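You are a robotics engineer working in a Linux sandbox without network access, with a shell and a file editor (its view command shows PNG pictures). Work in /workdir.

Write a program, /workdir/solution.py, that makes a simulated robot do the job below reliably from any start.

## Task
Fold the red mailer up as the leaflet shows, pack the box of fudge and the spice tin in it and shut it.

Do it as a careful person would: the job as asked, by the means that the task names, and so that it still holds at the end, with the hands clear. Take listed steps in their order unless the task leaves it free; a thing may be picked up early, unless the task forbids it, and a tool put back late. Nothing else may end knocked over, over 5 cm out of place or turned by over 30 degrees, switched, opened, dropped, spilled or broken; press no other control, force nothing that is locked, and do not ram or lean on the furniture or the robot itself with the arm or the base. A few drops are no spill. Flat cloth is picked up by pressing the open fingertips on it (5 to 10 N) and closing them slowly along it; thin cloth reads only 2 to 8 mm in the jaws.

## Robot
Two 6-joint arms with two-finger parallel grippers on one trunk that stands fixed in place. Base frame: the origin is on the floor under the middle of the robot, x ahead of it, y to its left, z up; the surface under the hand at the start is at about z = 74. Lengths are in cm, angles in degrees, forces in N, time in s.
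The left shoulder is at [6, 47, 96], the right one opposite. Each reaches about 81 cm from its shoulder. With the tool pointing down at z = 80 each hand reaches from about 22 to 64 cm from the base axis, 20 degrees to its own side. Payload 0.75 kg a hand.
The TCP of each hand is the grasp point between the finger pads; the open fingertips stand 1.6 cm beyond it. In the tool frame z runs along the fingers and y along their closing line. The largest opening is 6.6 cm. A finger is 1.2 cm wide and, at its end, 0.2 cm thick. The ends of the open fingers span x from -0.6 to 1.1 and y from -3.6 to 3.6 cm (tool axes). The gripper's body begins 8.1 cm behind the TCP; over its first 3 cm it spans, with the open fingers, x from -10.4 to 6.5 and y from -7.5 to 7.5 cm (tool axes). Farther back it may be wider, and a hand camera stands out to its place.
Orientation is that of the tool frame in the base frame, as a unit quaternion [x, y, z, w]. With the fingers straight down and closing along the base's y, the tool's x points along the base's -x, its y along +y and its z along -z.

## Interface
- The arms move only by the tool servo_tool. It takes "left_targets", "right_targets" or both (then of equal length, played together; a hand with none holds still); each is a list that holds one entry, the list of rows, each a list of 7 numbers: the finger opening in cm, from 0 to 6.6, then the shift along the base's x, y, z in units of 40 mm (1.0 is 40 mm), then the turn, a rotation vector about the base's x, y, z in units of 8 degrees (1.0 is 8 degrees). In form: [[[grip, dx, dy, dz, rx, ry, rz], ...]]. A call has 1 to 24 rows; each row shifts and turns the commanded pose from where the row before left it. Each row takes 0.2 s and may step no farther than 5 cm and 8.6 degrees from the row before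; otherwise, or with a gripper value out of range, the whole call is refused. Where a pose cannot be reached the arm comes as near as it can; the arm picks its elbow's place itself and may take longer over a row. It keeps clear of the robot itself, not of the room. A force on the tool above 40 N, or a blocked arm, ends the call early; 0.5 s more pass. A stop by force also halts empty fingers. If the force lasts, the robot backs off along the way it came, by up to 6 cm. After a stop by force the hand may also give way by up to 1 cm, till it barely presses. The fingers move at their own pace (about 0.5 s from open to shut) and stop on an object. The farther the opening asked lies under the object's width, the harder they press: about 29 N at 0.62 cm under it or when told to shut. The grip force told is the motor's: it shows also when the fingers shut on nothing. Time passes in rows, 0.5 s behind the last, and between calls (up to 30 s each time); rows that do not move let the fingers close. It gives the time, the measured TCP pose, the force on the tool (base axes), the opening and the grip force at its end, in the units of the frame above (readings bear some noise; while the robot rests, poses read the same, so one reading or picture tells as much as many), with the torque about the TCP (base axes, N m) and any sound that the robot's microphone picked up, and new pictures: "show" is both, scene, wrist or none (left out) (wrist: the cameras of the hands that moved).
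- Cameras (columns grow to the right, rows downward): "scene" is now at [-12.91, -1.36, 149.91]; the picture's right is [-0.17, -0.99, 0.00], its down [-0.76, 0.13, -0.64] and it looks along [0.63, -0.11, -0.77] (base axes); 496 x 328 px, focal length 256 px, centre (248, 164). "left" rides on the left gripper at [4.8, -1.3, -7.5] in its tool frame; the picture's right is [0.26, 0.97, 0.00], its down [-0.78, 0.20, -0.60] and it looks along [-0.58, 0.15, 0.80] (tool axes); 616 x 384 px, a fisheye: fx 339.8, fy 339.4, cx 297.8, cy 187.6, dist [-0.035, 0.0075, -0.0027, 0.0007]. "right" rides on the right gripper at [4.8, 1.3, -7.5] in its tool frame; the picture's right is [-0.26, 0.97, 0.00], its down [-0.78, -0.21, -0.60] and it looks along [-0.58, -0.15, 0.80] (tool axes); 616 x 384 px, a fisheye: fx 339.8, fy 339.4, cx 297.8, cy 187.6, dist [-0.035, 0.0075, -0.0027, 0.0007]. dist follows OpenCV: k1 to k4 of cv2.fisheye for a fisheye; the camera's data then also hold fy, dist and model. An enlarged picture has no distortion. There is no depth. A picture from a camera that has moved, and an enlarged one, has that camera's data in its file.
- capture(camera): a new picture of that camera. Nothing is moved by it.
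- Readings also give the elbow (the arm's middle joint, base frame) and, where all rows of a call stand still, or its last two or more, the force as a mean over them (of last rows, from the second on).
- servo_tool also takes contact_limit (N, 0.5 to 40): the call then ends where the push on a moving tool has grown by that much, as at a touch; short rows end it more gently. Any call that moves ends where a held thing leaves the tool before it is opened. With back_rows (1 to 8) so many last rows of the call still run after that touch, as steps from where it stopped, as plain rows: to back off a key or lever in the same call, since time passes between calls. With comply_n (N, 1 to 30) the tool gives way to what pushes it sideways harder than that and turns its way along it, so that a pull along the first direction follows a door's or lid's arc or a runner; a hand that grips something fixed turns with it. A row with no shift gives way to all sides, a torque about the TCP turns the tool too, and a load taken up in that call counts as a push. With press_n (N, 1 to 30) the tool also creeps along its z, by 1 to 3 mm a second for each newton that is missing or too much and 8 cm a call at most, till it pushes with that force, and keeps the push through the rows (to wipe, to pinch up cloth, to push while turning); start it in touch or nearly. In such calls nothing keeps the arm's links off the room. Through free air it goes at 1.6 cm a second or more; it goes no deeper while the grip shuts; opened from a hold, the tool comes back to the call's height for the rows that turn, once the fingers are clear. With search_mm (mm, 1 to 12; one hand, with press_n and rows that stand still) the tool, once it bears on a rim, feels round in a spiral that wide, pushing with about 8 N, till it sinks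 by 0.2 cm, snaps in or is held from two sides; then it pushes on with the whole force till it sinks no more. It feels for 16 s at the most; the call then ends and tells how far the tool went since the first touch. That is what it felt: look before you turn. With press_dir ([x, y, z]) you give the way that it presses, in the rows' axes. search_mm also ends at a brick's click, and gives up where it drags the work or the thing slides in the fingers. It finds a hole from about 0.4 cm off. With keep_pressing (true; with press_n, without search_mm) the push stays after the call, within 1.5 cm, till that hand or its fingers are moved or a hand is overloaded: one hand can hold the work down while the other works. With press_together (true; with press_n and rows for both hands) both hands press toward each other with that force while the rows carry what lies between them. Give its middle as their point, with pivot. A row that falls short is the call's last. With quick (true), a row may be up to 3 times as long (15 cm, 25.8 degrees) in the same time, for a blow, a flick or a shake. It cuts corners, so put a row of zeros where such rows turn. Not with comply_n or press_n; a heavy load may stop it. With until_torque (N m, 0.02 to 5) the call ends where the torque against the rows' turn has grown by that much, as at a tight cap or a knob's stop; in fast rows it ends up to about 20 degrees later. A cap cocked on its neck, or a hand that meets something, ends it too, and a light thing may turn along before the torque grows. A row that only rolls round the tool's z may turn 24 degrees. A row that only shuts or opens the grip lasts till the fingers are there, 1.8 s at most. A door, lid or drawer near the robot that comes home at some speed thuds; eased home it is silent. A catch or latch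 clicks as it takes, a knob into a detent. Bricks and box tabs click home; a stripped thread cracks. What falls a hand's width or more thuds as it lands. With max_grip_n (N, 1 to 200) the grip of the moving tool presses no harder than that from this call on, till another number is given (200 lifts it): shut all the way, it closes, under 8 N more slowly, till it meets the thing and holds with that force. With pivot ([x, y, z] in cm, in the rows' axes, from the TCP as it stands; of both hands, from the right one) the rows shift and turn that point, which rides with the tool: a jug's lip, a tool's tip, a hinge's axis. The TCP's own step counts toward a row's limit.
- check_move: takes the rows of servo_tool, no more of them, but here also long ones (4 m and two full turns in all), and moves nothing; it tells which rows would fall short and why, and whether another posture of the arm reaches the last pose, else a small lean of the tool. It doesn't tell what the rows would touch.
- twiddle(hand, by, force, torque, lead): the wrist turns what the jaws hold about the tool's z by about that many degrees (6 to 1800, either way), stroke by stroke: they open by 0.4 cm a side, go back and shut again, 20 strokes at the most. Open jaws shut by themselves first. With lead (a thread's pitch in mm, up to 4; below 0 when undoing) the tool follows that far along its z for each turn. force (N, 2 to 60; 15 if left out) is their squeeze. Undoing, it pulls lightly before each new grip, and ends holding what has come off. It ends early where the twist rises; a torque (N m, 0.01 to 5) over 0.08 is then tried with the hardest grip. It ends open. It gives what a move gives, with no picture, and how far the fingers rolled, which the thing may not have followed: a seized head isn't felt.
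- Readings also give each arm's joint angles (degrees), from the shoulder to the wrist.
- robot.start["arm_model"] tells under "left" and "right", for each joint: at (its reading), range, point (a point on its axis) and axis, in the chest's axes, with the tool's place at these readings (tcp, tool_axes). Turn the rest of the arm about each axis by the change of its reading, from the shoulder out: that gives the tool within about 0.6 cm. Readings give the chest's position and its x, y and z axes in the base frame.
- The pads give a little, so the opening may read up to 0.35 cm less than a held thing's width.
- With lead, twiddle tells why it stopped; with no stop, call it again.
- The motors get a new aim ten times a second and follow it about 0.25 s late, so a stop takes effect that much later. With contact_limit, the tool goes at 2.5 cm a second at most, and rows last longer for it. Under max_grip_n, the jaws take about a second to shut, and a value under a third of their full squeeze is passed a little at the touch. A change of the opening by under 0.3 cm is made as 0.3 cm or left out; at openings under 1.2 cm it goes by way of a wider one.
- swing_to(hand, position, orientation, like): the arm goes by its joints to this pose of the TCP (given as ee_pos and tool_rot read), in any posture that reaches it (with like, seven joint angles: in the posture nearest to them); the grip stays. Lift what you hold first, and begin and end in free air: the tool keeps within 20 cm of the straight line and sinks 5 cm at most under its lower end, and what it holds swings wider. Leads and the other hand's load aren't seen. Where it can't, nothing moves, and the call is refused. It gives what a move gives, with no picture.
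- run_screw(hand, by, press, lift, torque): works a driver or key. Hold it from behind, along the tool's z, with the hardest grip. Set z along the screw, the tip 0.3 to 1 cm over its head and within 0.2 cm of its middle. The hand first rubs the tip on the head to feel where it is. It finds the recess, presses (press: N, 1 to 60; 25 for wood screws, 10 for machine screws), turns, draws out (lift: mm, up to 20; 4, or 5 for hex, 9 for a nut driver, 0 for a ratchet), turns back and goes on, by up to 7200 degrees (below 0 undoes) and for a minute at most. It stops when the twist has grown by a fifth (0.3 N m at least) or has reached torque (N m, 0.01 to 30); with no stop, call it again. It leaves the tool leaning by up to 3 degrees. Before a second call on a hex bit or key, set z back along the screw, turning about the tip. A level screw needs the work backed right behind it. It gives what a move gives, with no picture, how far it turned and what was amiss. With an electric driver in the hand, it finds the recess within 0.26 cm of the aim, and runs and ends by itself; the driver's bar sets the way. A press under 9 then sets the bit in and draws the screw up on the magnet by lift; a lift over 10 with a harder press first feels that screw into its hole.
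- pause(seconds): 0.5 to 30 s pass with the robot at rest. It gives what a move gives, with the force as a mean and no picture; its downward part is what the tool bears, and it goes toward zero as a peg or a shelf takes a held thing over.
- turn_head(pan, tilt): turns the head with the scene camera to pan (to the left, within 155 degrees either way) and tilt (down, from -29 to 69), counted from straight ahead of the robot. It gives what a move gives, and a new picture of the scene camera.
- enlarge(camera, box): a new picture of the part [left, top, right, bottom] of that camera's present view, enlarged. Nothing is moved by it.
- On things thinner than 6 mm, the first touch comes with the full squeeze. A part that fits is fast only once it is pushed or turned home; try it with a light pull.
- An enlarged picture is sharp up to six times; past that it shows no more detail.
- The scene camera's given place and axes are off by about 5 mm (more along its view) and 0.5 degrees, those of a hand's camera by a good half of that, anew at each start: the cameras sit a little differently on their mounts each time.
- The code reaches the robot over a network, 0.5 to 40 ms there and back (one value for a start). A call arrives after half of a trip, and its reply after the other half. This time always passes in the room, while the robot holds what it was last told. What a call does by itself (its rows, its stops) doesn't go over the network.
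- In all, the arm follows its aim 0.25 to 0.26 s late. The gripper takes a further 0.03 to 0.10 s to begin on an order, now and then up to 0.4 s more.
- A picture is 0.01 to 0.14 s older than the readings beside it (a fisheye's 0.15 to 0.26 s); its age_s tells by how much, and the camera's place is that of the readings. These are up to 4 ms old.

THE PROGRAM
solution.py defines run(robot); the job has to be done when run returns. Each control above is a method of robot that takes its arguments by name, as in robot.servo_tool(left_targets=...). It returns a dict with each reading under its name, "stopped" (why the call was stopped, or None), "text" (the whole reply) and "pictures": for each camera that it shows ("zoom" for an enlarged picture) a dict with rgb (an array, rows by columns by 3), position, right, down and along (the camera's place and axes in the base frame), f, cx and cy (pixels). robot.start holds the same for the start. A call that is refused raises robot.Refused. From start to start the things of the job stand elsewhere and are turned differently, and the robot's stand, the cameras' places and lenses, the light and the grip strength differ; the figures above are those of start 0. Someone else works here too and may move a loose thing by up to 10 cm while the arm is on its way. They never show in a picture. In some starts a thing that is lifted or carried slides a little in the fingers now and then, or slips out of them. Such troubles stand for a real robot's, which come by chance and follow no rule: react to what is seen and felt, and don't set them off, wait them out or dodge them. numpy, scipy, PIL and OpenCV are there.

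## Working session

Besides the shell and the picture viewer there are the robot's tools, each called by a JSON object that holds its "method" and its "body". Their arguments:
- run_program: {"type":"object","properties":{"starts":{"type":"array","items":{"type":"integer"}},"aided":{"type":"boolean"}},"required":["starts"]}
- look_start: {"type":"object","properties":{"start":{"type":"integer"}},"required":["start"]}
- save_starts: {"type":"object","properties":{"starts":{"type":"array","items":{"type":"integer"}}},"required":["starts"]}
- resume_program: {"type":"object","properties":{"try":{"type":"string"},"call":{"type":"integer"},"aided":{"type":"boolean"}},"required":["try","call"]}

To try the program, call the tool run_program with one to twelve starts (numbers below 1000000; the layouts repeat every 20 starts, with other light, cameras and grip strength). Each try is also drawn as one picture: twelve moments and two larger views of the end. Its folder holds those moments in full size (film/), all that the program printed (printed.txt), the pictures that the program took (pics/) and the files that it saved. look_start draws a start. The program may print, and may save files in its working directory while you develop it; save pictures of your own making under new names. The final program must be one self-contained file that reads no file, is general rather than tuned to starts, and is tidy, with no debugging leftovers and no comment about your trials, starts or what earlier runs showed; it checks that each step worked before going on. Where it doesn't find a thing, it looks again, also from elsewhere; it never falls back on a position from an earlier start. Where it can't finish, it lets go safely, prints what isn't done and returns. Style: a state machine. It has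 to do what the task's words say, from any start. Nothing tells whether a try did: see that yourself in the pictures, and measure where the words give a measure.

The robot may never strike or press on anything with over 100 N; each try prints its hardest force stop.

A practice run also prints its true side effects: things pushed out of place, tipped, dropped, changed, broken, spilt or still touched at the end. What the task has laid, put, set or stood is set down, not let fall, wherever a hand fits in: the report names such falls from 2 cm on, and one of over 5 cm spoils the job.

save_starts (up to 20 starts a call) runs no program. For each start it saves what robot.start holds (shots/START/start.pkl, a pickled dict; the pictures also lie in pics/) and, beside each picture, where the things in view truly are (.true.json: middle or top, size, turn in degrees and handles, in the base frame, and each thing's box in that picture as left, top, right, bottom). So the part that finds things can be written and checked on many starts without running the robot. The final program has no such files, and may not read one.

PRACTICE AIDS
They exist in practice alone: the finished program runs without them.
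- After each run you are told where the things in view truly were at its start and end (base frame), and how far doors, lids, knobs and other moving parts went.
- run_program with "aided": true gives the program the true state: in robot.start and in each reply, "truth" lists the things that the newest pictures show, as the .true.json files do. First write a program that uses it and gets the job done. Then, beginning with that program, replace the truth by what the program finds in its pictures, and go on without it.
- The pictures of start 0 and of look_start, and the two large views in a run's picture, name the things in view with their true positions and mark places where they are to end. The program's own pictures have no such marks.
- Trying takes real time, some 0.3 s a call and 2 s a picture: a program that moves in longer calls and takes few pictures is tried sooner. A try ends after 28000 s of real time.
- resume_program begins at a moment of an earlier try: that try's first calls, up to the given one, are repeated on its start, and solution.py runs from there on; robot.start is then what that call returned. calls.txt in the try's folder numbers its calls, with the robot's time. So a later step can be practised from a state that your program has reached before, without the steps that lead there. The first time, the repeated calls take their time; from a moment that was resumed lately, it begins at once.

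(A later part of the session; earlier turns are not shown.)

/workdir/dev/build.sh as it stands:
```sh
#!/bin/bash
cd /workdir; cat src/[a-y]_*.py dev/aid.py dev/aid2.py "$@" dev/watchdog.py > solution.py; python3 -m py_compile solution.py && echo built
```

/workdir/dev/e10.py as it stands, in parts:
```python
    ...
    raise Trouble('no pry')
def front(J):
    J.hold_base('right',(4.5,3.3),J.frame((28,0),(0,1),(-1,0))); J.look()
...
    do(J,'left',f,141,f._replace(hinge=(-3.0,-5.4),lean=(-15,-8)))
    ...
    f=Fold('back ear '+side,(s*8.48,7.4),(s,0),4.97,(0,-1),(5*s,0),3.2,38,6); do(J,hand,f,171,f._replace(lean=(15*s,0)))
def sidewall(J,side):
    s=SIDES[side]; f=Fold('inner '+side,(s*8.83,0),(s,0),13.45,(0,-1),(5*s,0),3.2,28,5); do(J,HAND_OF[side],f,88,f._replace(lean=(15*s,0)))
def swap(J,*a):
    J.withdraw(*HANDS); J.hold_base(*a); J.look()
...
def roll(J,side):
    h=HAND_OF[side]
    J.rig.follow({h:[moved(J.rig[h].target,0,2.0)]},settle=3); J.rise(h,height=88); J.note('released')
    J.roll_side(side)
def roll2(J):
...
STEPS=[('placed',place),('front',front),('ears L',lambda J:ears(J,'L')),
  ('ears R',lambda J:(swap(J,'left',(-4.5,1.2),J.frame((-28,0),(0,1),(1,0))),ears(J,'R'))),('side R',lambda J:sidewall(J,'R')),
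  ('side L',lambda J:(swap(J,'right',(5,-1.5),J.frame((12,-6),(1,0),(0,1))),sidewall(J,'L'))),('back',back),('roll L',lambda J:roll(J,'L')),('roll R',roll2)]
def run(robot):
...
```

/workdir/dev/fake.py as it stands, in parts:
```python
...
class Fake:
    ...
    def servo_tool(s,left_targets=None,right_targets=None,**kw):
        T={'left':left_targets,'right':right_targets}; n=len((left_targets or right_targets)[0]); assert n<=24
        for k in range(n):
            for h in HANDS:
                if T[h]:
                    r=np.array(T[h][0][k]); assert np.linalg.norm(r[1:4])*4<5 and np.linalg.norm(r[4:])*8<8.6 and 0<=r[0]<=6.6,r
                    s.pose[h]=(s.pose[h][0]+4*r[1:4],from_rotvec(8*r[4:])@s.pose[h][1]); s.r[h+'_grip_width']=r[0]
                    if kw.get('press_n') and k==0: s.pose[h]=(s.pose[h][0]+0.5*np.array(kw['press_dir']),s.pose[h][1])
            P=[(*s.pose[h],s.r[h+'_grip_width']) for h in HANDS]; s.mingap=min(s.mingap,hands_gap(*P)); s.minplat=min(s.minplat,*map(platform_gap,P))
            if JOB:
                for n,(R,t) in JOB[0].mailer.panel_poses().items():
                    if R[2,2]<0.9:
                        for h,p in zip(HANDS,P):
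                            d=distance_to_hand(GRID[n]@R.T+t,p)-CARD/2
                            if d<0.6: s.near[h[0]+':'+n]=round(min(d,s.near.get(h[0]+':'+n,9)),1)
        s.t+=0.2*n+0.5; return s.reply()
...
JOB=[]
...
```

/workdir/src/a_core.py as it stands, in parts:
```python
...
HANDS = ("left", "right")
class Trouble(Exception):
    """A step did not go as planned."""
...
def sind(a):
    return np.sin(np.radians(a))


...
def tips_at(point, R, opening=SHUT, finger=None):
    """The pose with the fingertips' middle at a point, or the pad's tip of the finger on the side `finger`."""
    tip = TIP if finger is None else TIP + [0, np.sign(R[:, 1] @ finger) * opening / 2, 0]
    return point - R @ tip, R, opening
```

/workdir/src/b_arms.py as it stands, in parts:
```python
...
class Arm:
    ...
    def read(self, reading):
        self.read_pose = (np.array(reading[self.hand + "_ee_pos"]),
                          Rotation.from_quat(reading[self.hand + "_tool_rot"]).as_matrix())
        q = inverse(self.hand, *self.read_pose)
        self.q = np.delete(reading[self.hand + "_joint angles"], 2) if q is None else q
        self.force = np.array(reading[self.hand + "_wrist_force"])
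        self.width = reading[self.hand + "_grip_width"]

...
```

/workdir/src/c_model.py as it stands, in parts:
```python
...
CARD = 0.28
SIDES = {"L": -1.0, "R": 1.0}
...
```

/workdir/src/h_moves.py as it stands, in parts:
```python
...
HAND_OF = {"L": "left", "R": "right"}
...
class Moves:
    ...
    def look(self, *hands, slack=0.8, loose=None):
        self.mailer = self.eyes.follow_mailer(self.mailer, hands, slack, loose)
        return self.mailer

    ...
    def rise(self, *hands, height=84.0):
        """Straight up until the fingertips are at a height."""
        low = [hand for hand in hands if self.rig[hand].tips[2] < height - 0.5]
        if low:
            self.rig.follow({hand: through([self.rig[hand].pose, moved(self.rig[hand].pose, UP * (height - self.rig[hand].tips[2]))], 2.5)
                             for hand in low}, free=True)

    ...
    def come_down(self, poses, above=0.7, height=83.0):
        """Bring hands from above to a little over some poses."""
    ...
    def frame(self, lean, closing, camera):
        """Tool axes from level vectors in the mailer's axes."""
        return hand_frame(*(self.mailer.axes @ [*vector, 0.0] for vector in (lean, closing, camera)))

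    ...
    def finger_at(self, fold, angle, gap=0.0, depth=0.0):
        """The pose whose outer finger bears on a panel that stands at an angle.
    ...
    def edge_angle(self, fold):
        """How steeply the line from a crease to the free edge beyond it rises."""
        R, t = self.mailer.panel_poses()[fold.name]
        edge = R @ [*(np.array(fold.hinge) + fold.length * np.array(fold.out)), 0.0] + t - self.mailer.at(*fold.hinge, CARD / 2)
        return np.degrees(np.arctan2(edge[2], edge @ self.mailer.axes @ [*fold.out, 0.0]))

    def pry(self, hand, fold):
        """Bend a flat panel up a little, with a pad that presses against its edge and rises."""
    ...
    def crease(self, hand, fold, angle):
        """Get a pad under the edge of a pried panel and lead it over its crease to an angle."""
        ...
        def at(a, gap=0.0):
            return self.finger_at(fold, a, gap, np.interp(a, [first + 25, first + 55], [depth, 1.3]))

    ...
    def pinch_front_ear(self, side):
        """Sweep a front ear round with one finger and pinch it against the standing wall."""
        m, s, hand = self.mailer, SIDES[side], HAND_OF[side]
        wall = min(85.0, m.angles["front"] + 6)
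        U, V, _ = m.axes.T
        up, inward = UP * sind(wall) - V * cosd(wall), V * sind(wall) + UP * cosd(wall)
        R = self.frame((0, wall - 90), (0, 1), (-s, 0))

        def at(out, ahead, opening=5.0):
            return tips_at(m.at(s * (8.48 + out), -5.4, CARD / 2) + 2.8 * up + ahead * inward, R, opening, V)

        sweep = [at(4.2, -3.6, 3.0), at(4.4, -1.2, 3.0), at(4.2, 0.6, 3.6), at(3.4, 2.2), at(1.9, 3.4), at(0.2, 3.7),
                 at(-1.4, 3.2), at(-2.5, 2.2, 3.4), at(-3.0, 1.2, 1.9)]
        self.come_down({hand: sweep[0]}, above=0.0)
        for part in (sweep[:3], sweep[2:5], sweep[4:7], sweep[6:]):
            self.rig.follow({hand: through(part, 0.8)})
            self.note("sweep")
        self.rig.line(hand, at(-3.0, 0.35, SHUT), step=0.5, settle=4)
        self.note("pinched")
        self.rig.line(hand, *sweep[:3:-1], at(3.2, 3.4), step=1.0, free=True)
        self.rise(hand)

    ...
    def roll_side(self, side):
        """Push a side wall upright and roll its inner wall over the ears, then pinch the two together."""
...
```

```bash
cd /workdir && python3 - <<'E'
s=open('dev/fake.py').read()
s=s.replace("for n,(R,t) in JOB[0]","for nm,(R,t) in JOB[0]").replace("GRID[n]@R.T","GRID[nm]@R.T").replace("s.near[h[0]+':'+n]=round(min(d,s.near.get(h[0]+':'+n,9)),1)","s.near[h[0]+':'+nm]=round(min(d,s.near.get(h[0]+':'+nm,9)),1)")
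open('dev/fake.py','w').write(s)
E
cat > dev/fk.sh <<'E'
#!/bin/bash
cd /workdir; python3 dev/fake.py "$@" > /tmp/fk.txt 2>&1; grep -v -e '^      gap' /tmp/fk.txt | sed -e 's/calls [0-9]* //' -e 's/([-0-9 ]*) ([-0-9 ]*)//' | cut -c1-200 | grep -e '{' -e Trouble -e Error -e 'gap -\?[01]\.' -e 'plat -\?[01]\.'; tail -1 /tmp/fk.txt | cut -c1-100
E
chmod +x dev/fk.sh; dev/fk.sh 13
```

```text
sliding t 12.5 gap 7.5 plat 1.0  
pried t 38.0 gap 0.6 plat 2.5  
let go t 39.5 gap 0.7 plat 2.4  
under the edge t 43.3 gap 1.9 plat 1.5  
sweep t 57.8 gap 5.5 plat 0.5  {'l:front ear L': -0.5}
sweep t 61.4 gap 6.3 plat 5.2  {'l:front': 0.5, 'l:front ear L': 0.5}
sweep t 62.7 gap 5.8 plat 4.7  {'l:front': -0.1}
pinched t 64.4 gap 5.7 plat 4.7  {'l:front': -0.8}
front ear t 68.4 gap 5.7 plat 4.7  {'l:front': -0.8, 'l:front ear L': 0.5}
sweep t 112.9 gap 6.4 plat 0.5  {'l:front ear L': -0.1, 'r:front ear R': -0.5}
sweep t 114.6 gap 7.7 plat 3.5  {'l:front ear L': -0.1}
sweep t 116.5 gap 4.9 plat 5.2  {'l:front ear L': -0.1, 'r:front': 0.5, 'r:front ear R': 0.5}
sweep t 117.8 gap 4.0 plat 4.7  {'l:front ear L': -0.1, 'r:front': -0.1}
pinched t 119.5 gap 3.9 plat 4.7  {'r:front': -0.8, 'l:front ear L': -0.1}
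front ear t 123.5 gap 3.9 plat 4.7  {'r:front': -0.8, 'l:front ear L': -0.1, 'r:front ear R': 0.5}
pried t 137.3 gap 6.9 plat 8.5  {'l:front ear L': -0.1}
let go t 138.8 gap 6.9 plat 9  {'l:front ear L': -0.1}
under the edge t 141.2 gap 9 plat 9  {'l:front ear L': -0.1}
lifted t 144.1 gap 8.6 plat 9  {'l:front ear L': -0.1}
creased t 148.6 gap 2.6 plat 9  {'l:front ear L': -0.1}
back ear R t 152.0 gap 2.6 plat 9  {'l:front ear L': -0.1}
pried t 167.1 gap 9 plat 9  {'l:front ear L': -0.1}
let go t 169.0 gap 9 plat 9  {'l:front ear L': -0.1}
under the edge t 171.8 gap 9 plat 9  {'l:front ear L': -0.1}
lifted t 175.1 gap 9 plat 9  {'l:front ear L': -0.1}
creased t 177.2 gap 9 plat 9  {'l:front ear L': -0.1}
inner R t 180.2 gap 9 plat 9  {'l:front ear L': -0.1}
pried t 214.5 gap 9 plat 4.5  {'l:front ear L': -0.1, 'r:front ear R': -0.5}
let go t 216.4 gap 9 plat 4.5  {'r:front ear R': -0.5}
under the edge t 219.2 gap 9 plat 4.5  {'r:front ear R': -0.5}
lifted t 222.5 gap 9 plat 4.5  {'r:front ear R': -0.5}
creased t 224.6 gap 5.9 plat 4.5  {'r:front ear R': -0.5}
inner L t 227.6 gap 5.9 plat 4.5  {'r:front ear R': -0.5}
ear pinched t 237.8 gap 6.2 plat 4.5  {'r:front ear R': -0.5, 'l:back ear L': -0.2}
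back wall t 239.9 gap 4.3 plat 4.5  {'l:back ear L': -0.2, 'r:front ear R': -0.5}
back wall t 242.0 gap 0.9 plat 4.5  {'l:back ear L': -0.2, 'r:front ear R': -0.5}
back wall t 244.1 gap 0.7 plat 4.5  {'l:back ear L': -0.2, 'r:front ear R': -0.5, 'l:front ear L': 0.2, 'l:inner L': 0.6}
let go of base t 245.6 gap 0.7 plat 4.5  {'l:back ear L': -0.2, 'l:front ear L': 0.2, 'l:inner L': 0.6, 'r:back ear R': -0.0, 'r:front ear R': -0.5}
straddling t 250.3 gap 1.5 plat 5.0  {'l:back ear L': -0.2, 'l:front ear L': 0.2, 'l:inner L': 0.6, 'r:back ear R': 0.4, 'r:front ear R': 0.4, 'r:outer R': -0.2, 'r:inner R': 0.1}
clamped t 254.5 gap 2.0 plat 5.0  {'l:back ear L': -0.2, 'l:front ear L': 0.2, 'l:inner L': 0.6, 'r:back ear R': -0.2, 'r:front ear R': -0.2, 'r:outer R': -0.2, 'r:inner R': -0.3}
released t 257.7 gap 2.0 plat 5.0  {'l:back ear L': -0.2, 'l:front ear L': 0.2, 'l:inner L': 0.6, 'r:back ear R': -0.2, 'r:front ear R': -0.2, 'r:outer R': -0.2, 'r:inner R': -0.3, 'l:outer L': 0.6}
behind the side wall t 262.6 gap 6.5 plat 5.0  {'r:back ear R': -0.2, 'r:front ear R': -0.2, 'r:outer R': -0.2, 'r:inner R': -0.3, 'l:inner L': 0.4}
upright t 265.7 gap 8.9 plat 5.0  {'l:inner L': -0.6, 'r:back ear R': -0.2, 'r:front ear R': -0.2, 'r:outer R': -0.2, 'r:inner R': -0.3}
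over t 267.4 gap 5.6 plat 5.0  {'l:inner L': -0.6, 'r:back ear R': -0.2, 'r:front ear R': -0.2, 'r:outer R': -0.2, 'r:inner R': -0.3}
over t 269.5 gap 4.0 plat 5.0  {'l:inner L': -0.9, 'r:back ear R': -0.2, 'r:front ear R': -0.2, 'r:outer R': -0.2, 'r:inner R': -0.3}
down t 271.6 gap 3.2 plat 5.0  {'l:inner L': -0.7, 'r:back ear R': -0.2, 'r:front ear R': -0.2, 'r:outer R': -0.2, 'r:inner R': -0.3, 'l:outer L': 0.2}
down t 273.5 gap 1.5 plat 5.0  {'l:outer L': 0.2, 'r:back ear R': -0.2, 'r:front ear R': -0.2, 'r:outer R': -0.2, 'r:inner R': -0.3, 'l:inner L': -0.6, 'l:top L': 0.2}
deep t 274.6 gap 1.6 plat 5.0  {'l:outer L': 0.2, 'l:top L': 0.2, 'r:back ear R': -0.2, 'r:front ear R': -0.2, 'r:outer R': -0.2, 'r:inner R': -0.3, 'l:inner L': 0.3, 'l:back ear L': 0.5, 'l:front ear
rolled t 276.5 gap 2.0 plat 5.0  {'l:back ear L': -0.1, 'l:front ear L': -0.2, 'l:outer L': -0.5, 'l:top L': -0.5, 'l:inner L': -0.5, 'r:back ear R': -0.2, 'r:front ear R': -0.2, 'r:outer R': -0.2, 'r
held t 279.4 gap 2.0 plat 5.0  {'l:back ear L': -0.2, 'l:front ear L': -0.2, 'l:outer L': -0.5, 'l:top L': -0.5, 'l:inner L': -0.5, 'r:back ear R': -0.2, 'r:front ear R': -0.2, 'r:outer R': -0.2, 'r:i
released t 282.8 gap 2.0 plat 5.0  {'l:back ear L': -0.2, 'l:front ear L': -0.2, 'l:outer L': -0.5, 'l:top L': -0.5, 'l:inner L': -0.5, 'r:back ear R': -0.2, 'r:front ear R': -0.2, 'r:outer R': -0.5, 
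behind the side wall t 287.7 gap 6.5 plat 5.1  {'l:back ear L': -0.2, 'l:front ear L': -0.2, 'l:outer L': -0.5, 'l:top L': -0.5, 'l:inner L': -0.5, 'r:inner R': 0.4}
upright t 290.8 gap 8.7 plat 5.1  {'l:back ear L': -0.2, 'l:front ear L': -0.2, 'l:outer L': -0.5, 'l:top L': -0.5, 'l:inner L': -0.5, 'r:inner R': -0.6}
over t 292.5 gap 5.6 plat 5.1  {'l:back ear L': -0.2, 'l:front ear L': -0.2, 'l:outer L': -0.5, 'l:top L': -0.5, 'l:inner L': -0.5, 'r:inner R': -0.6}
over t 294.6 gap 4.0 plat 5.1  {'l:back ear L': -0.2, 'l:front ear L': -0.2, 'l:outer L': -0.5, 'l:top L': -0.5, 'l:inner L': -0.5, 'r:inner R': -0.9}
down t 296.7 gap 2.4 plat 5.1  {'l:back ear L': -0.2, 'l:front ear L': -0.2, 'l:outer L': -0.5, 'l:top L': -0.5, 'l:inner L': -0.5, 'r:inner R': -0.7, 'r:outer R': 0.2}
down t 298.6 gap 1.5 plat 5.1  {'l:back ear L': -0.2, 'l:front ear L': -0.2, 'l:outer L': -0.5, 'l:top L': -0.5, 'l:inner L': -0.5, 'r:outer R': 0.2, 'r:inner R': -0.6, 'r:top R': 0.2}
deep t 299.7 gap 1.6 plat 5.1  {'l:back ear L': -0.2, 'l:front ear L': -0.2, 'l:outer L': -0.5, 'l:top L': -0.5, 'l:inner L': -0.5, 'r:outer R': 0.2, 'r:top R': 0.2, 'r:inner R': 0.3, 'r:back ear R': 
rolled t 301.6 gap 2.0 plat 5.1  {'l:back ear L': -0.2, 'l:front ear L': -0.2, 'l:outer L': -0.5, 'l:top L': -0.5, 'l:inner L': -0.5, 'r:back ear R': -0.1, 'r:front ear R': -0.2, 'r:outer R': -0.5, 'r
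rolled t 301.6 calls 144 gap 2.0 plat 5.1 (51 33 102 -10 40 -122) (58 46 74 -8 55 -117) {'l:back ear
```

```bash
cd /workdir && python3 - <<'E'
s=open('src/h_moves.py').read()
s=s.replace("""        R = self.frame((0, wall - 90), (0, 1), (-s, 0))

        def at(out, ahead, opening=5.0):
            return tips_at(m.at(s * (8.48 + out), -5.4, CARD / 2) + 2.8 * up + ahead * inward, R, opening, V)

        sweep = [at(4.2, -3.6, 3.0), at(4.4, -1.2, 3.0), at(4.2, 0.6, 3.6), at(3.4, 2.2), at(1.9, 3.4), at(0.2, 3.7),
""","""
        def at(out, ahead, opening=5.0, lean=wall - 90):
            R = self.frame((0, lean), (0, 1), (-s, 0))
            return tips_at(m.at(s * (8.48 + out), -5.4, CARD / 2) + 3.0 * up + ahead * inward, R, opening, V)

        sweep = [at(4.2, -4.0, 1.5, 0), at(4.4, -1.2, 2.0), at(4.2, 0.6, 3.6), at(3.4, 2.2), at(1.9, 3.4), at(0.2, 3.7),
""")
s=s.replace("np.interp(a, [first + 25, first + 55], [depth, 1.3])","np.interp(a, [52, 78], [depth, 1.3])")
open('src/h_moves.py','w').write(s)
s=open('dev/e10.py').read()
s=s.replace("swap(J,'left',(-4.5,1.2)","swap(J,'left',(-4.5,2.4)").replace("(5,-1.5),J.frame((12,-6)","(3.3,-1.8),J.frame((21,-4)")
a=s.index("def do("); b=s.index("def front")
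s=s[:a]+'''def pried(J,hand,fold):
    for k in range(3):
        J.pry(hand,fold); J.note('',[hand])
        if fold.length*sind(J.edge_angle(fold))>0.6: return True
        J.rise(hand)
    raise Trouble('no pry')
def do(J,hand,fold,angle,second=None):
    pried(J,hand,fold); J.crease(hand,second or fold,angle); J.note(fold.name,[hand]); J.look()
def side_fold(side,lean):
    s=SIDES[side]; return Fold('inner '+side,(s*8.83,0),(s,0),13.45,(0,-1),(lean*s,0),3.2,28,5)
'''+s[b:]
a=s.index("def sidewall"); b=s.index("def swap")
s=s[:a]+'''def sidewall(J,side):
    pried(J,HAND_OF[side],side_fold(side,5)); J.rise(HAND_OF[side]); J.look()
'''+s[b:]
s=s.replace("""    J.roll_side(side)""","""    J.look(); f=side_fold(side,15); J.come_down({h:J.finger_at(f,J.edge_angle(f),1.2,0.6)},above=0.3,height=88); J.crease(h,f,88); J.note('inner '+side)
    J.roll_side(side)""")
open('dev/e10.py','w').write(s)
s=open('dev/fake.py').read()
s=s.replace("""                        for h,p in zip(HANDS,P):
""","""                        for h,p in zip(HANDS,P):
                            if not T[h]: continue
""")
open('dev/fake.py','w').write(s)
E
dev/build.sh dev/e10.py && dev/fk.sh 13 | cut -c1-140 | grep -v -e ^down -e ^over -e ^deep -e ^rolled -e ^held
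```

```text
built
sliding t 12.5 gap 7.5 plat 1.0  
pried t 38.0 gap 0.6 plat 2.5  
let go t 39.5 gap 0.7 plat 2.4  
under the edge t 43.3 gap 1.9 plat 1.5  
sweep t 57.6 gap 5.5 plat 2.0  {'l:front ear L': -0.5}
sweep t 61.2 gap 6.3 plat 5.1  {'l:front': 0.5, 'l:front ear L': 0.5}
sweep t 62.5 gap 5.9 plat 4.7  {'l:front': -0.1}
pinched t 64.2 gap 5.8 plat 4.7  {'l:front': -0.6}
front ear t 68.2 gap 5.8 plat 4.7  {'l:front': -0.6, 'l:front ear L': 0.5}
sweep t 112.3 gap 6.4 plat 2.0  {'r:front ear R': -0.5}
sweep t 115.9 gap 5.7 plat 5.1  {'r:front': 0.5, 'r:front ear R': 0.5}
sweep t 117.2 gap 5.1 plat 4.7  {'r:front': -0.1}
pinched t 118.9 gap 5.0 plat 4.7  {'r:front': -0.6}
front ear t 122.9 gap 5.0 plat 4.7  {'r:front': -0.6, 'r:front ear R': 0.5}
pried t 204.0 gap 9 plat 4.7  {'r:front ear R': -0.0}
ear pinched t 217.4 gap 6.2 plat 4.7  {'l:back ear L': -0.2}
back wall t 219.5 gap 4.2 plat 4.7  {'l:back ear L': -0.2}
back wall t 221.6 gap 0.8 plat 4.7  {'l:back ear L': -0.2}
back wall t 223.7 gap 0.7 plat 4.7  {'l:back ear L': -0.2, 'l:front ear L': 0.2}
let go of base t 225.2 gap 0.7 plat 4.7  {'r:front ear R': -0.0}
straddling t 230.1 gap 1.5 plat 5.0  {'r:back ear R': 0.4, 'r:front ear R': 0.4}
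clamped t 234.3 gap 2.0 plat 5.0  {'r:back ear R': -0.2, 'r:front ear R': -0.2}
released t 237.5 gap 2.0 plat 5.0  {'l:back ear L': -0.2, 'l:front ear L': 0.2}
behind the side wall t 265.2 gap 9 plat 5.0  {'l:inner L': 0.4}
upright t 268.3 gap 8.9 plat 5.0  {'l:inner L': -0.6}
released t 285.4 gap 2.0 plat 5.0  {'r:back ear R': -0.2, 'r:front ear R': -0.2}
behind the side wall t 313.1 gap 9 plat 5.1  {'r:inner R': 0.4}
upright t 316.2 gap 8.7 plat 5.1  {'r:inner R': -0.6}
```

```bash
cd /workdir && ls -la . src dev && wc -l src/*.py dev/*.py && ls runs | tail -20
```

```text
.:
total 96
drwxr-xr-x  9 agent agent  4096 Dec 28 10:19 .
drwxr-xr-x 22 root  root   4096 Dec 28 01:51 ..
drwxr-xr-x  2 agent agent  4096 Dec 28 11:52 __pycache__
drwxr-xr-x  3 agent agent  4096 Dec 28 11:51 dev
-rw-r--r--  1 agent agent  1011 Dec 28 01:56 geo0.py
drwxr-xr-x  2 agent agent  4096 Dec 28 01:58 pics
drwxr-xr-x 37 agent agent  4096 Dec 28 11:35 runs
drwxr-xr-x 22 agent agent  4096 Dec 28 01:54 shots
-rw-r--r--  1 agent agent 56995 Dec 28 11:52 solution.py
drwxr-xr-x  2 agent agent  4096 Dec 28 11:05 src
drwxr-xr-x  3 agent agent  4096 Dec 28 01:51 start0

dev:
total 456
drwxr-xr-x 3 agent agent   4096 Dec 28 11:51 .
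drwxr-xr-x 9 agent agent   4096 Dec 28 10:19 ..
-rw-r--r-- 1 agent agent   1544 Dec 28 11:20 aid.py
-rw-r--r-- 1 agent agent   2985 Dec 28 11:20 aid2.py
-rwxr-xr-x 1 agent agent    151 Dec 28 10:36 build.sh
-rw-r--r-- 1 agent agent   2831 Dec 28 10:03 cal1.py
-rw-r--r-- 1 agent agent   2512 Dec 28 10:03 cal2.py
-rw-r--r-- 1 agent agent    559 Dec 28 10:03 cal3.py
-rw-r--r-- 1 agent agent    473 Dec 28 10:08 cal4.py
-rw-r--r-- 1 agent agent   1402 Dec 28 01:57 e1.py
-rw-r--r-- 1 agent agent   2515 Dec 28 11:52 e10.py
-rw-r--r-- 1 agent agent    205 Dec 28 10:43 e11.py
-rw-r--r-- 1 agent agent   1254 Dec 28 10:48 e12.py
-rw-r--r-- 1 agent agent   1072 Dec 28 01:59 e2.py
-rw-r--r-- 1 agent agent    905 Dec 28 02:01 e3.py
-rw-r--r-- 1 agent agent   1007 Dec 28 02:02 e4.py
-rw-r--r-- 1 agent agent   1830 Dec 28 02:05 e5.py
-rw-r--r-- 1 agent agent   1674 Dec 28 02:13 e6.py
-rw-r--r-- 1 agent agent   1633 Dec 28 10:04 e7.py
-rw-r--r-- 1 agent agent   2042 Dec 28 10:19 e8.py
-rw-r--r-- 1 agent agent   3528 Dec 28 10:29 e9.py
-rw-r--r-- 1 agent agent   3800 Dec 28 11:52 fake.py
-rw-r--r-- 1 agent agent    348 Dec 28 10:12 fit1.py
-rw-r--r-- 1 agent agent   1952 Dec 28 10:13 fit2.py
-rw-r--r-- 1 agent agent   2299 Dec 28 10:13 fit3.py
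-rwxr-xr-x 1 agent agent    288 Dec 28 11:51 fk.sh
-rw-r--r-- 1 agent agent   1072 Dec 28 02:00 gr.py
-rw-r--r-- 1 agent agent   1913 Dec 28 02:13 kin.py
-rw-r--r-- 1 agent agent   3959 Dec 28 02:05 lib0.py
-rw-r--r-- 1 agent agent   3466 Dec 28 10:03 model.py
-rw-r--r-- 1 agent agent    619 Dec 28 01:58 mont.py
-rw-r--r-- 1 agent agent 318341 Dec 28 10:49 plat.pkl
-rw-r--r-- 1 agent agent   1043 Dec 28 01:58 rect.py
drwxr-xr-x 2 agent agent   4096 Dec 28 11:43 state
-rw-r--r-- 1 agent agent   1315 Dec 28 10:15 top.py
-rw-r--r-- 1 agent agent   1181 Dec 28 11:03 views.py
-rw-r--r-- 1 agent agent    754 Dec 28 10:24 watchdog.py

src:
total 68
drwxr-xr-x 2 agent agent  4096 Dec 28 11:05 .
drwxr-xr-x 9 agent agent  4096 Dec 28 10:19 ..
-rw-r--r-- 1 agent agent  7936 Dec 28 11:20 a_core.py
-rw-r--r-- 1 agent agent  9136 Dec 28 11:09 b_arms.py
-rw-r--r-- 1 agent agent  5875 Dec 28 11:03 c_model.py
-rw-r--r-- 1 agent agent  9680 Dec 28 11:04 d_calib.py
-rw-r--r-- 1 agent agent  3167 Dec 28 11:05 e_eyes.py
-rw-r--r-- 1 agent agent 13403 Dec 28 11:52 h_moves.py
   216 src/a_core.py
   205 src/b_arms.py
   117 src/c_model.py
   189 src/d_calib.py
    61 src/e_eyes.py
   255 src/h_moves.py
    28 dev/aid.py
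    42 dev/aid2.py
    48 dev/cal1.py
    46 dev/cal2.py
     9 dev/cal3.py
    11 dev/cal4.py
    28 dev/e1.py
    48 dev/e10.py
     6 dev/e11.py
    23 dev/e12.py
    24 dev/e2.py
    20 dev/e3.py
    22 dev/e4.py
    38 dev/e5.py
    31 dev/e6.py
    35 dev/e7.py
    29 dev/e8.py
    55 dev/e9.py
    61 dev/fake.py
     5 dev/fit1.py
    38 dev/fit2.py
    44 dev/fit3.py
    20 dev/gr.py
    34 dev/kin.py
    83 dev/lib0.py
    62 dev/model.py
    12 dev/mont.py
    20 dev/rect.py
    17 dev/top.py
    17 dev/views.py
    19 dev/watchdog.py
  2018 total
010_start78
011_start0
011_start14
011_start5
012_start0
012_start13
013_start13
014_start13
015_start0
015_start13
016_start0
016_start13
016_start20
016_start33
017_start13
017_start20
018_start13
018_start20
019_start13
019_start20
```

```bash
cd /workdir && cat src/h_moves.py dev/e10.py
```

```text
# --------------------------------------------------------------------------
# Moves on the mailer
# --------------------------------------------------------------------------
HAND_OF = {"L": "left", "R": "right"}
OTHER = {"left": "right", "right": "left", "L": "R", "R": "L"}
WORK_PLACE = (36.8, 5.5, -90.0)
HOLD = 21

Fold = namedtuple("Fold", "name hinge out length camera lean opening pried force")


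def toward_shoulder(hand, point):
    return unit((SHOULDER[hand] - point) * [1, 1, 0])


class Moves:
    """What the hands can do to the mailer."""

    def __init__(self, rig):
        self.rig = rig
        self.eyes = Eyes(rig)
        self.mailer = None

    def look(self, *hands, slack=0.8, loose=None):
        self.mailer = self.eyes.follow_mailer(self.mailer, hands, slack, loose)
        return self.mailer

    def rest_pose(self, hand):
        s = -MIRROR[hand]
        return np.array([31.0, 5.0 + 27.0 * s, 95.0]), hand_frame([0, 0, 0], [1, 0, 0], [0, -s, 0]), self.rig[hand].grip

    def rise(self, *hands, height=84.0):
        """Straight up until the fingertips are at a height."""
        low = [hand for hand in hands if self.rig[hand].tips[2] < height - 0.5]
        if low:
            self.rig.follow({hand: through([self.rig[hand].pose, moved(self.rig[hand].pose, UP * (height - self.rig[hand].tips[2]))], 2.5)
                             for hand in low}, free=True)

    def withdraw(self, *hands):
        self.rise(*hands)
        self.rig.travel({hand: self.rest_pose(hand) for hand in hands})

    def come_down(self, poses, above=0.7, height=83.0):
        """Bring hands from above to a little over some poses."""
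        ways = {}
        for hand, pose in poses.items():
            high = moved(pose, UP * max(above + 1, height - (pose[0] + pose[1] @ TIP)[2]))
            ways[hand] = self.rig[hand].joint_way(high) + through([high, moved(pose, UP * (above + 1))], 2.5)
        self.rig.follow(ways, free=True)
        self.rig.follow({hand: through([self.rig[hand].target, moved(pose, UP * above)], 0.6) for hand, pose in poses.items()}, free=True)

    def bear_down(self, hand, force, keep=False):
        direction = unit(-UP + 0.3 * toward_shoulder(hand, self.rig[hand].tips))
        self.rig.press(hand, force, direction, **({"keep_pressing": True} if keep else {}))

    def frame(self, lean, closing, camera):
        """Tool axes from level vectors in the mailer's axes."""
        return hand_frame(*(self.mailer.axes @ [*vector, 0.0] for vector in (lean, closing, camera)))

    def hold_base(self, hand, spot, R):
        """Pin the base to the table with shut fingers."""
        self.come_down({hand: tips_at(self.mailer.at(*spot, CARD), R)}, above=0.5)
        self.bear_down(hand, HOLD, keep=True)

    def slide_blank(self, goal):
        """Slide the flat blank toward a place with a fingertip of each hand on it."""
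        m = self.mailer
        turn = wrap(goal.yaw - m.yaw)
        count = int(np.ceil(max(np.hypot(goal.x - m.x, goal.y - m.y) / 0.8, abs(turn) / 2.0, 1)))
        places = [Mailer(m.x + (goal.x - m.x) * f, m.y + (goal.y - m.y) * f, m.yaw + turn * f) for f in np.linspace(0, 1, count + 1)]
        spots = [(0, 0), (0, 17), (0, 25)] + [(s * u, v) for s in (-1, 1) for u, v in ((12, 0), (19, 0), (5, 0), (10.5, 17.5))]

        def way(hand, spot, lean):
            out = []
            for place in places:
                point = place.at(*spot, CARD)
                back = toward_shoulder(hand, point)
                out.append(tips_at(point, hand_frame(lean * back, np.cross(UP, back), back)))
            return out

        options = {hand: [] for hand in HANDS}
        for hand in HANDS:
            for spot in spots:
                for lean in (0, 15, 30):
                    poses = way(hand, spot, lean)
                    if self.rig[hand].can_reach(poses[::4] + [poses[-1], moved(poses[0], 8 * UP), moved(poses[-1], 8 * UP)], 5):
                        options[hand].append((spot, lean, poses))
                        break
        pairs = [(min(np.hypot(*np.subtract(a[0], b[0])), 32) - 0.1 * (a[1] + b[1]), a[2], b[2])
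                 for a in options["left"] for b in options["right"]
                 if min(hands_gap(a[2][k], b[2][k]) for k in (0, count // 2, count)) > 2.5 and a[2][0][0][1] > b[2][0][0][1]]
        if not pairs:
            raise Trouble("found no way to slide the blank")
        ways = dict(zip(HANDS, max(pairs, key=lambda pair: pair[0])[1:]))
        self.come_down({hand: ways[hand][0] for hand in HANDS}, above=0.5)
        for hand in HANDS:
            self.bear_down(hand, 9)
        depth = {hand: self.rig[hand].tips[2] - TABLE - CARD for hand in HANDS}
        ways = {hand: [moved(pose, UP * depth[hand]) for pose in ways[hand][1:]] for hand in HANDS}
        for _ in range(4):
            self.rig.follow(ways, settle=1, press_n=9, press_dir=[0.0, 0.0, -1.0])
            self.note("sliding")
            if max(np.linalg.norm((ways[hand][-1][0] - self.rig[hand].pose[0])[:2]) for hand in HANDS) < 0.3:
                break
            ways = {hand: through([self.rig[hand].pose, ways[hand][-1]], 0.5) for hand in HANDS}
        self.rise(*HANDS)

    def finger_at(self, fold, angle, gap=0.0, depth=0.0):
        """The pose whose outer finger bears on a panel that stands at an angle.

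        The fingertip reaches past the panel's edge by depth; gap keeps the pad away from the panel.
        """
        m = self.mailer
        out, R = m.axes @ [*fold.out, 0.0], self.frame(fold.lean, fold.out, fold.camera)
        along, face = out * cosd(angle) + UP * sind(angle), out * sind(angle) - UP * cosd(angle)
        point = m.at(*fold.hinge, CARD / 2) + fold.length * along + CARD / 2 * face
        if angle < 90 - np.dot(fold.lean, fold.out):
            point = point + depth * R[:, 2] + gap * out
        else:
            point = point - depth * along + gap * face
        return tips_at(point, R, fold.opening, out)

    def edge_angle(self, fold):
        """How steeply the line from a crease to the free edge beyond it rises."""
        R, t = self.mailer.panel_poses()[fold.name]
        edge = R @ [*(np.array(fold.hinge) + fold.length * np.array(fold.out)), 0.0] + t - self.mailer.at(*fold.hinge, CARD / 2)
        return np.degrees(np.arctan2(edge[2], edge @ self.mailer.axes @ [*fold.out, 0.0]))

    def pry(self, hand, fold):
        """Bend a flat panel up a little, with a pad that presses against its edge and rises."""
        arm = self.rig[hand]
        self.come_down({hand: self.finger_at(fold, 0, 0.5)}, above=1.0)
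        self.look(hand)
        self.rig.line(hand, moved(self.finger_at(fold, 0, 0.35), 0.5 * UP), step=0.3, free=True)
        self.rig.press(hand, 2.0, -UP)
        start, inward = self.finger_at(fold, 0), -self.mailer.axes @ [*fold.out, 0.0]
        press = {"press_n": fold.force, "press_dir": [float(x) for x in inward]}
        for _ in range(4):
            gap = (start[0] - arm.pose[0]) @ inward
            print(f"      gap {gap:.2f} height {arm.pose[0][2]-start[0][2]:.2f} F {f1(arm.force,0)}")
            if gap < 0.03:
                break
            self.rig.follow({hand: [moved(arm.pose, gap * inward + 0.02 * UP)]}, settle=5, **press)
        heights = np.r_[np.arange(0.08, 0.4, 0.08), np.arange(0.5, fold.length * sind(fold.pried), 0.25)]
        way = [moved(arm.pose, self.finger_at(fold, a)[0] - start[0]) for a in np.degrees(np.arcsin(heights / fold.length))]
        self.rig.follow({hand: way}, settle=1, **press)
        self.note("pried")
        self.rig.line(hand, self.finger_at(fold, fold.pried - 12, 1.2), step=0.8, free=True)
        self.note("let go")

    def crease(self, hand, fold, angle):
        """Get a pad under the edge of a pried panel and lead it over its crease to an angle."""
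        first = self.edge_angle(fold)
        depth = min(1.3, fold.length * sind(first) - 0.4)

        def at(a, gap=0.0):
            return self.finger_at(fold, a, gap, np.interp(a, [52, 78], [depth, 1.3]))

        self.rig.line(hand, at(first, 0.9), step=0.8, free=True)
        self.rig.line(hand, at(first, -0.15), step=0.35)
        self.note("under the edge")
        self.rig.follow({hand: [at(a, -0.15) for a in np.arange(first + 4, 60, 4)]})
        self.note("lifted")
        self.rig.follow({hand: [at(a) for a in (*range(62, int(angle) - 3, 7), angle)]}, settle=2)
        self.note("creased")
        rest = 0.58 * (angle - 13)
        self.rig.follow({hand: [at(a) for a in np.arange(angle - 10, rest, -14)] + [at(rest, 0.6), at(rest, 1.2)]}, free=True)
        self.rise(hand, height=TABLE + max(10.0, fold.length + 2))

    def pinch_front_ear(self, side):
        """Sweep a front ear round with one finger and pinch it against the standing wall."""
        m, s, hand = self.mailer, SIDES[side], HAND_OF[side]
        wall = min(85.0, m.angles["front"] + 6)
        U, V, _ = m.axes.T
        up, inward = UP * sind(wall) - V * cosd(wall), V * sind(wall) + UP * cosd(wall)

        def at(out, ahead, opening=5.0, lean=wall - 90):
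            R = self.frame((0, lean), (0, 1), (-s, 0))
            return tips_at(m.at(s * (8.48 + out), -5.4, CARD / 2) + 3.0 * up + ahead * inward, R, opening, V)

        sweep = [at(4.2, -4.0, 1.5, 0), at(4.4, -1.2, 2.0), at(4.2, 0.6, 3.6), at(3.4, 2.2), at(1.9, 3.4), at(0.2, 3.7),
                 at(-1.4, 3.2), at(-2.5, 2.2, 3.4), at(-3.0, 1.2, 1.9)]
        self.come_down({hand: sweep[0]}, above=0.0)
        for part in (sweep[:3], sweep[2:5], sweep[4:7], sweep[6:]):
            self.rig.follow({hand: through(part, 0.8)})
            self.note("sweep")
        self.rig.line(hand, at(-3.0, 0.35, SHUT), step=0.5, settle=4)
        self.note("pinched")
        self.rig.line(hand, *sweep[:3:-1], at(3.2, 3.4), step=1.0, free=True)
        self.rise(hand)

    def raise_back_wall(self, side, angle):
        """Pinch a standing back ear lightly, so that it can turn between the pads, and lead the wall up with it."""
        s, hand = SIDES[side], HAND_OF[side]

        def at(a, opening=SHUT):
            R = self.frame((0, np.interp(a, [0, 87], [8, -25])), (1, 0), (0, 1))
            pivot = self.mailer.at(s * 8.48, 5.4 + 3.0 * cosd(a) - 3.0 * sind(a), CARD / 2 + 3.0 * sind(a) + 3.0 * cosd(a))
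            return tips_at(pivot + 0.9 * R[:, 2], R, opening)

        self.come_down({hand: at(0, 2.6)}, above=0.0)
        self.rig.follow({hand: [at(0)]}, settle=6, max_grip_n=8)
        self.note("ear pinched")
        for first, last in ((0, 30), (30, 60), (60, angle)):
            self.rig.follow({hand: [at(a) for a in np.linspace(first, last, 8)[1:]]})
            self.note("back wall")

    def clamp_ears(self, side):
        """Pinch the ears of one side with the fingertips pressed on the base: that holds the mailer and its back wall."""
        s, hand = SIDES[side], HAND_OF[side]
        R = self.frame((0, -18), (1, 0), (0, 1))

        def at(height, opening):
            return tips_at(self.mailer.at(s * 8.48, 1.5, height), R, opening)

        self.come_down({hand: moved(at(2.6, 2.6), -0.5 * s * self.mailer.axes[:, 0])}, above=0.0)
        self.rig.line(hand, at(2.0, 1.2), at(0.9, 1.2), step=0.4, free=True)
        self.note("straddling")
        self.rig.press(hand, 6, -UP)
        self.rig[hand].grip = SHUT
        self.rig.press(hand, 18, -UP, rows=10, keep_pressing=True, max_grip_n=200)

    def roll_side(self, side):
        """Push a side wall upright and roll its inner wall over the ears, then pinch the two together."""
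        s, hand = SIDES[side], HAND_OF[side]
        out = s * self.mailer.axes[:, 0]

        def at(a, bend, lean, opening=None, gap=0.0):
            joints = ((6.5, a), (0.69, a + bend / 2), (4.5, a + bend), (CARD / 2 + gap, a + bend - 90))
            r, z = sum(length * np.array([cosd(angle), sind(angle)]) for length, angle in joints)
            point = self.mailer.at(s * (8.83 + r), -0.5, CARD / 2 + z)
            opening = opening or (0.35 - r) / cosd(lean)
            twist = np.interp(a + bend, [60, 100, 160], [35, 15, 0])
            return tips_at(point, self.frame((s * lean, -8), (s * cosd(twist), -sind(twist)), (0, 1)), opening, -out)

        angles = self.mailer.angles
        first, bent = angles["outer " + side], angles["top " + side] + angles["inner " + side]
        start = at(first, bent, LEAN, OPEN, 3.2)
        self.come_down({hand: moved(start, 1.5 * out)}, above=0.0, height=88.0)
        self.rig.line(hand, start, free=True)
        self.note("behind the side wall")
        self.rig.follow({hand: [at(a, bent, LEAN, OPEN, np.interp(a, [first, 90], [2.0, 0.3])) for a in np.arange(first, 91, 4)]})
        self.note("upright")
        for lo, hi in ((bent + 5, 50), (50, 95)):
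            self.rig.follow({hand: [at(91, bend, LEAN, OPEN, 0.2) for bend in np.arange(lo, hi, 7)]})
            self.note("over")
        for lo, hi in ((97, 135), (139, 175)):
            self.rig.follow({hand: [at(91, bend, np.interp(bend, [110, 165], [LEAN, 0])) for bend in np.arange(lo, hi, 6)]})
            self.note("down")
        R = self.frame((0, -8), (1, 0), (0, 1))
        self.rig.line(hand, tips_at(self.mailer.at(s * 8.48, -0.5, 1.6), R, 1.5), step=0.4)
        self.note("deep")
        self.rig.follow({hand: [moved(self.rig[hand].target, 0, SHUT)]}, settle=5, max_grip_n=200)
        self.note("rolled", [hand])

WALL=2500; VERBOSE=0
LEAN=18
def place(J):
    for k in range(3):
        m=J.mailer
        if np.hypot(m.x-WORK_PLACE[0],m.y-WORK_PLACE[1])<1.0 and abs(wrap(m.yaw-WORK_PLACE[2]))<4: break
        J.slide_blank(Mailer(*WORK_PLACE)); J.withdraw(*HANDS); J.note('slid')
        t=J.T['red mailer']; J.mailer=Mailer(*t['centre'][:2],t['yaw']); J.look(slack=1.2)
def pried(J,hand,fold):
    for k in range(3):
        J.pry(hand,fold); J.note('',[hand])
        if fold.length*sind(J.edge_angle(fold))>0.6: return True
        J.rise(hand)
    raise Trouble('no pry')
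def do(J,hand,fold,angle,second=None):
    pried(J,hand,fold); J.crease(hand,second or fold,angle); J.note(fold.name,[hand]); J.look()
def side_fold(side,lean):
    s=SIDES[side]; return Fold('inner '+side,(s*8.83,0),(s,0),13.45,(0,-1),(lean*s,0),3.2,28,5)
def front(J):
    J.hold_base('right',(4.5,3.3),J.frame((28,0),(0,1),(-1,0))); J.look()
    f=Fold('front',(3.5,-5.4),(0,-1),6.5,(1,0),(-8,-4),OPEN,36,8)
    do(J,'left',f,141,f._replace(hinge=(-3.0,-5.4),lean=(-15,-8)))
def ears(J,side):
    s=SIDES[side]; hand=HAND_OF[side]
    J.pinch_front_ear(side); J.note('front ear',[hand]); J.look()
    f=Fold('back ear '+side,(s*8.48,7.4),(s,0),4.97,(0,-1),(5*s,0),3.2,38,6); do(J,hand,f,171,f._replace(lean=(15*s,0)))
def sidewall(J,side):
    pried(J,HAND_OF[side],side_fold(side,5)); J.rise(HAND_OF[side]); J.look()
def swap(J,*a):
    J.withdraw(*HANDS); J.hold_base(*a); J.look()
def back(J):
    J.raise_back_wall('L',87); J.rise('right'); J.note('let go of base')
    J.clamp_ears('R'); J.note('clamped',['right'])
def roll(J,side):
    h=HAND_OF[side]
    J.rig.follow({h:[moved(J.rig[h].target,0,2.0)]},settle=3); J.rise(h,height=88); J.note('released')
    J.look(); f=side_fold(side,15); J.come_down({h:J.finger_at(f,J.edge_angle(f),1.2,0.6)},above=0.3,height=88); J.crease(h,f,88); J.note('inner '+side)
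    J.roll_side(side)
def roll2(J):
    J.rig.press('left',16,-UP,rows=12,keep_pressing=True); J.note('held'); roll(J,'R')
STEPS=[('placed',place),('front',front),('ears L',lambda J:ears(J,'L')),
  ('ears R',lambda J:(swap(J,'left',(-4.5,2.4),J.frame((-28,0),(0,1),(1,0))),ears(J,'R'))),('side R',lambda J:sidewall(J,'R')),
  ('side L',lambda J:(swap(J,'right',(3.3,-1.8),J.frame((21,-4),(1,0),(0,1))),sidewall(J,'L'))),('back',back),('roll L',lambda J:roll(J,'L')),('roll R',roll2)]
def run(robot):
    rig,J=begin(robot)
    for k in range(getattr(J,'done',0),len(STEPS)):
        STEPS[k][1](J); J.done=k+1; mark(J,STEPS[k][0])
```

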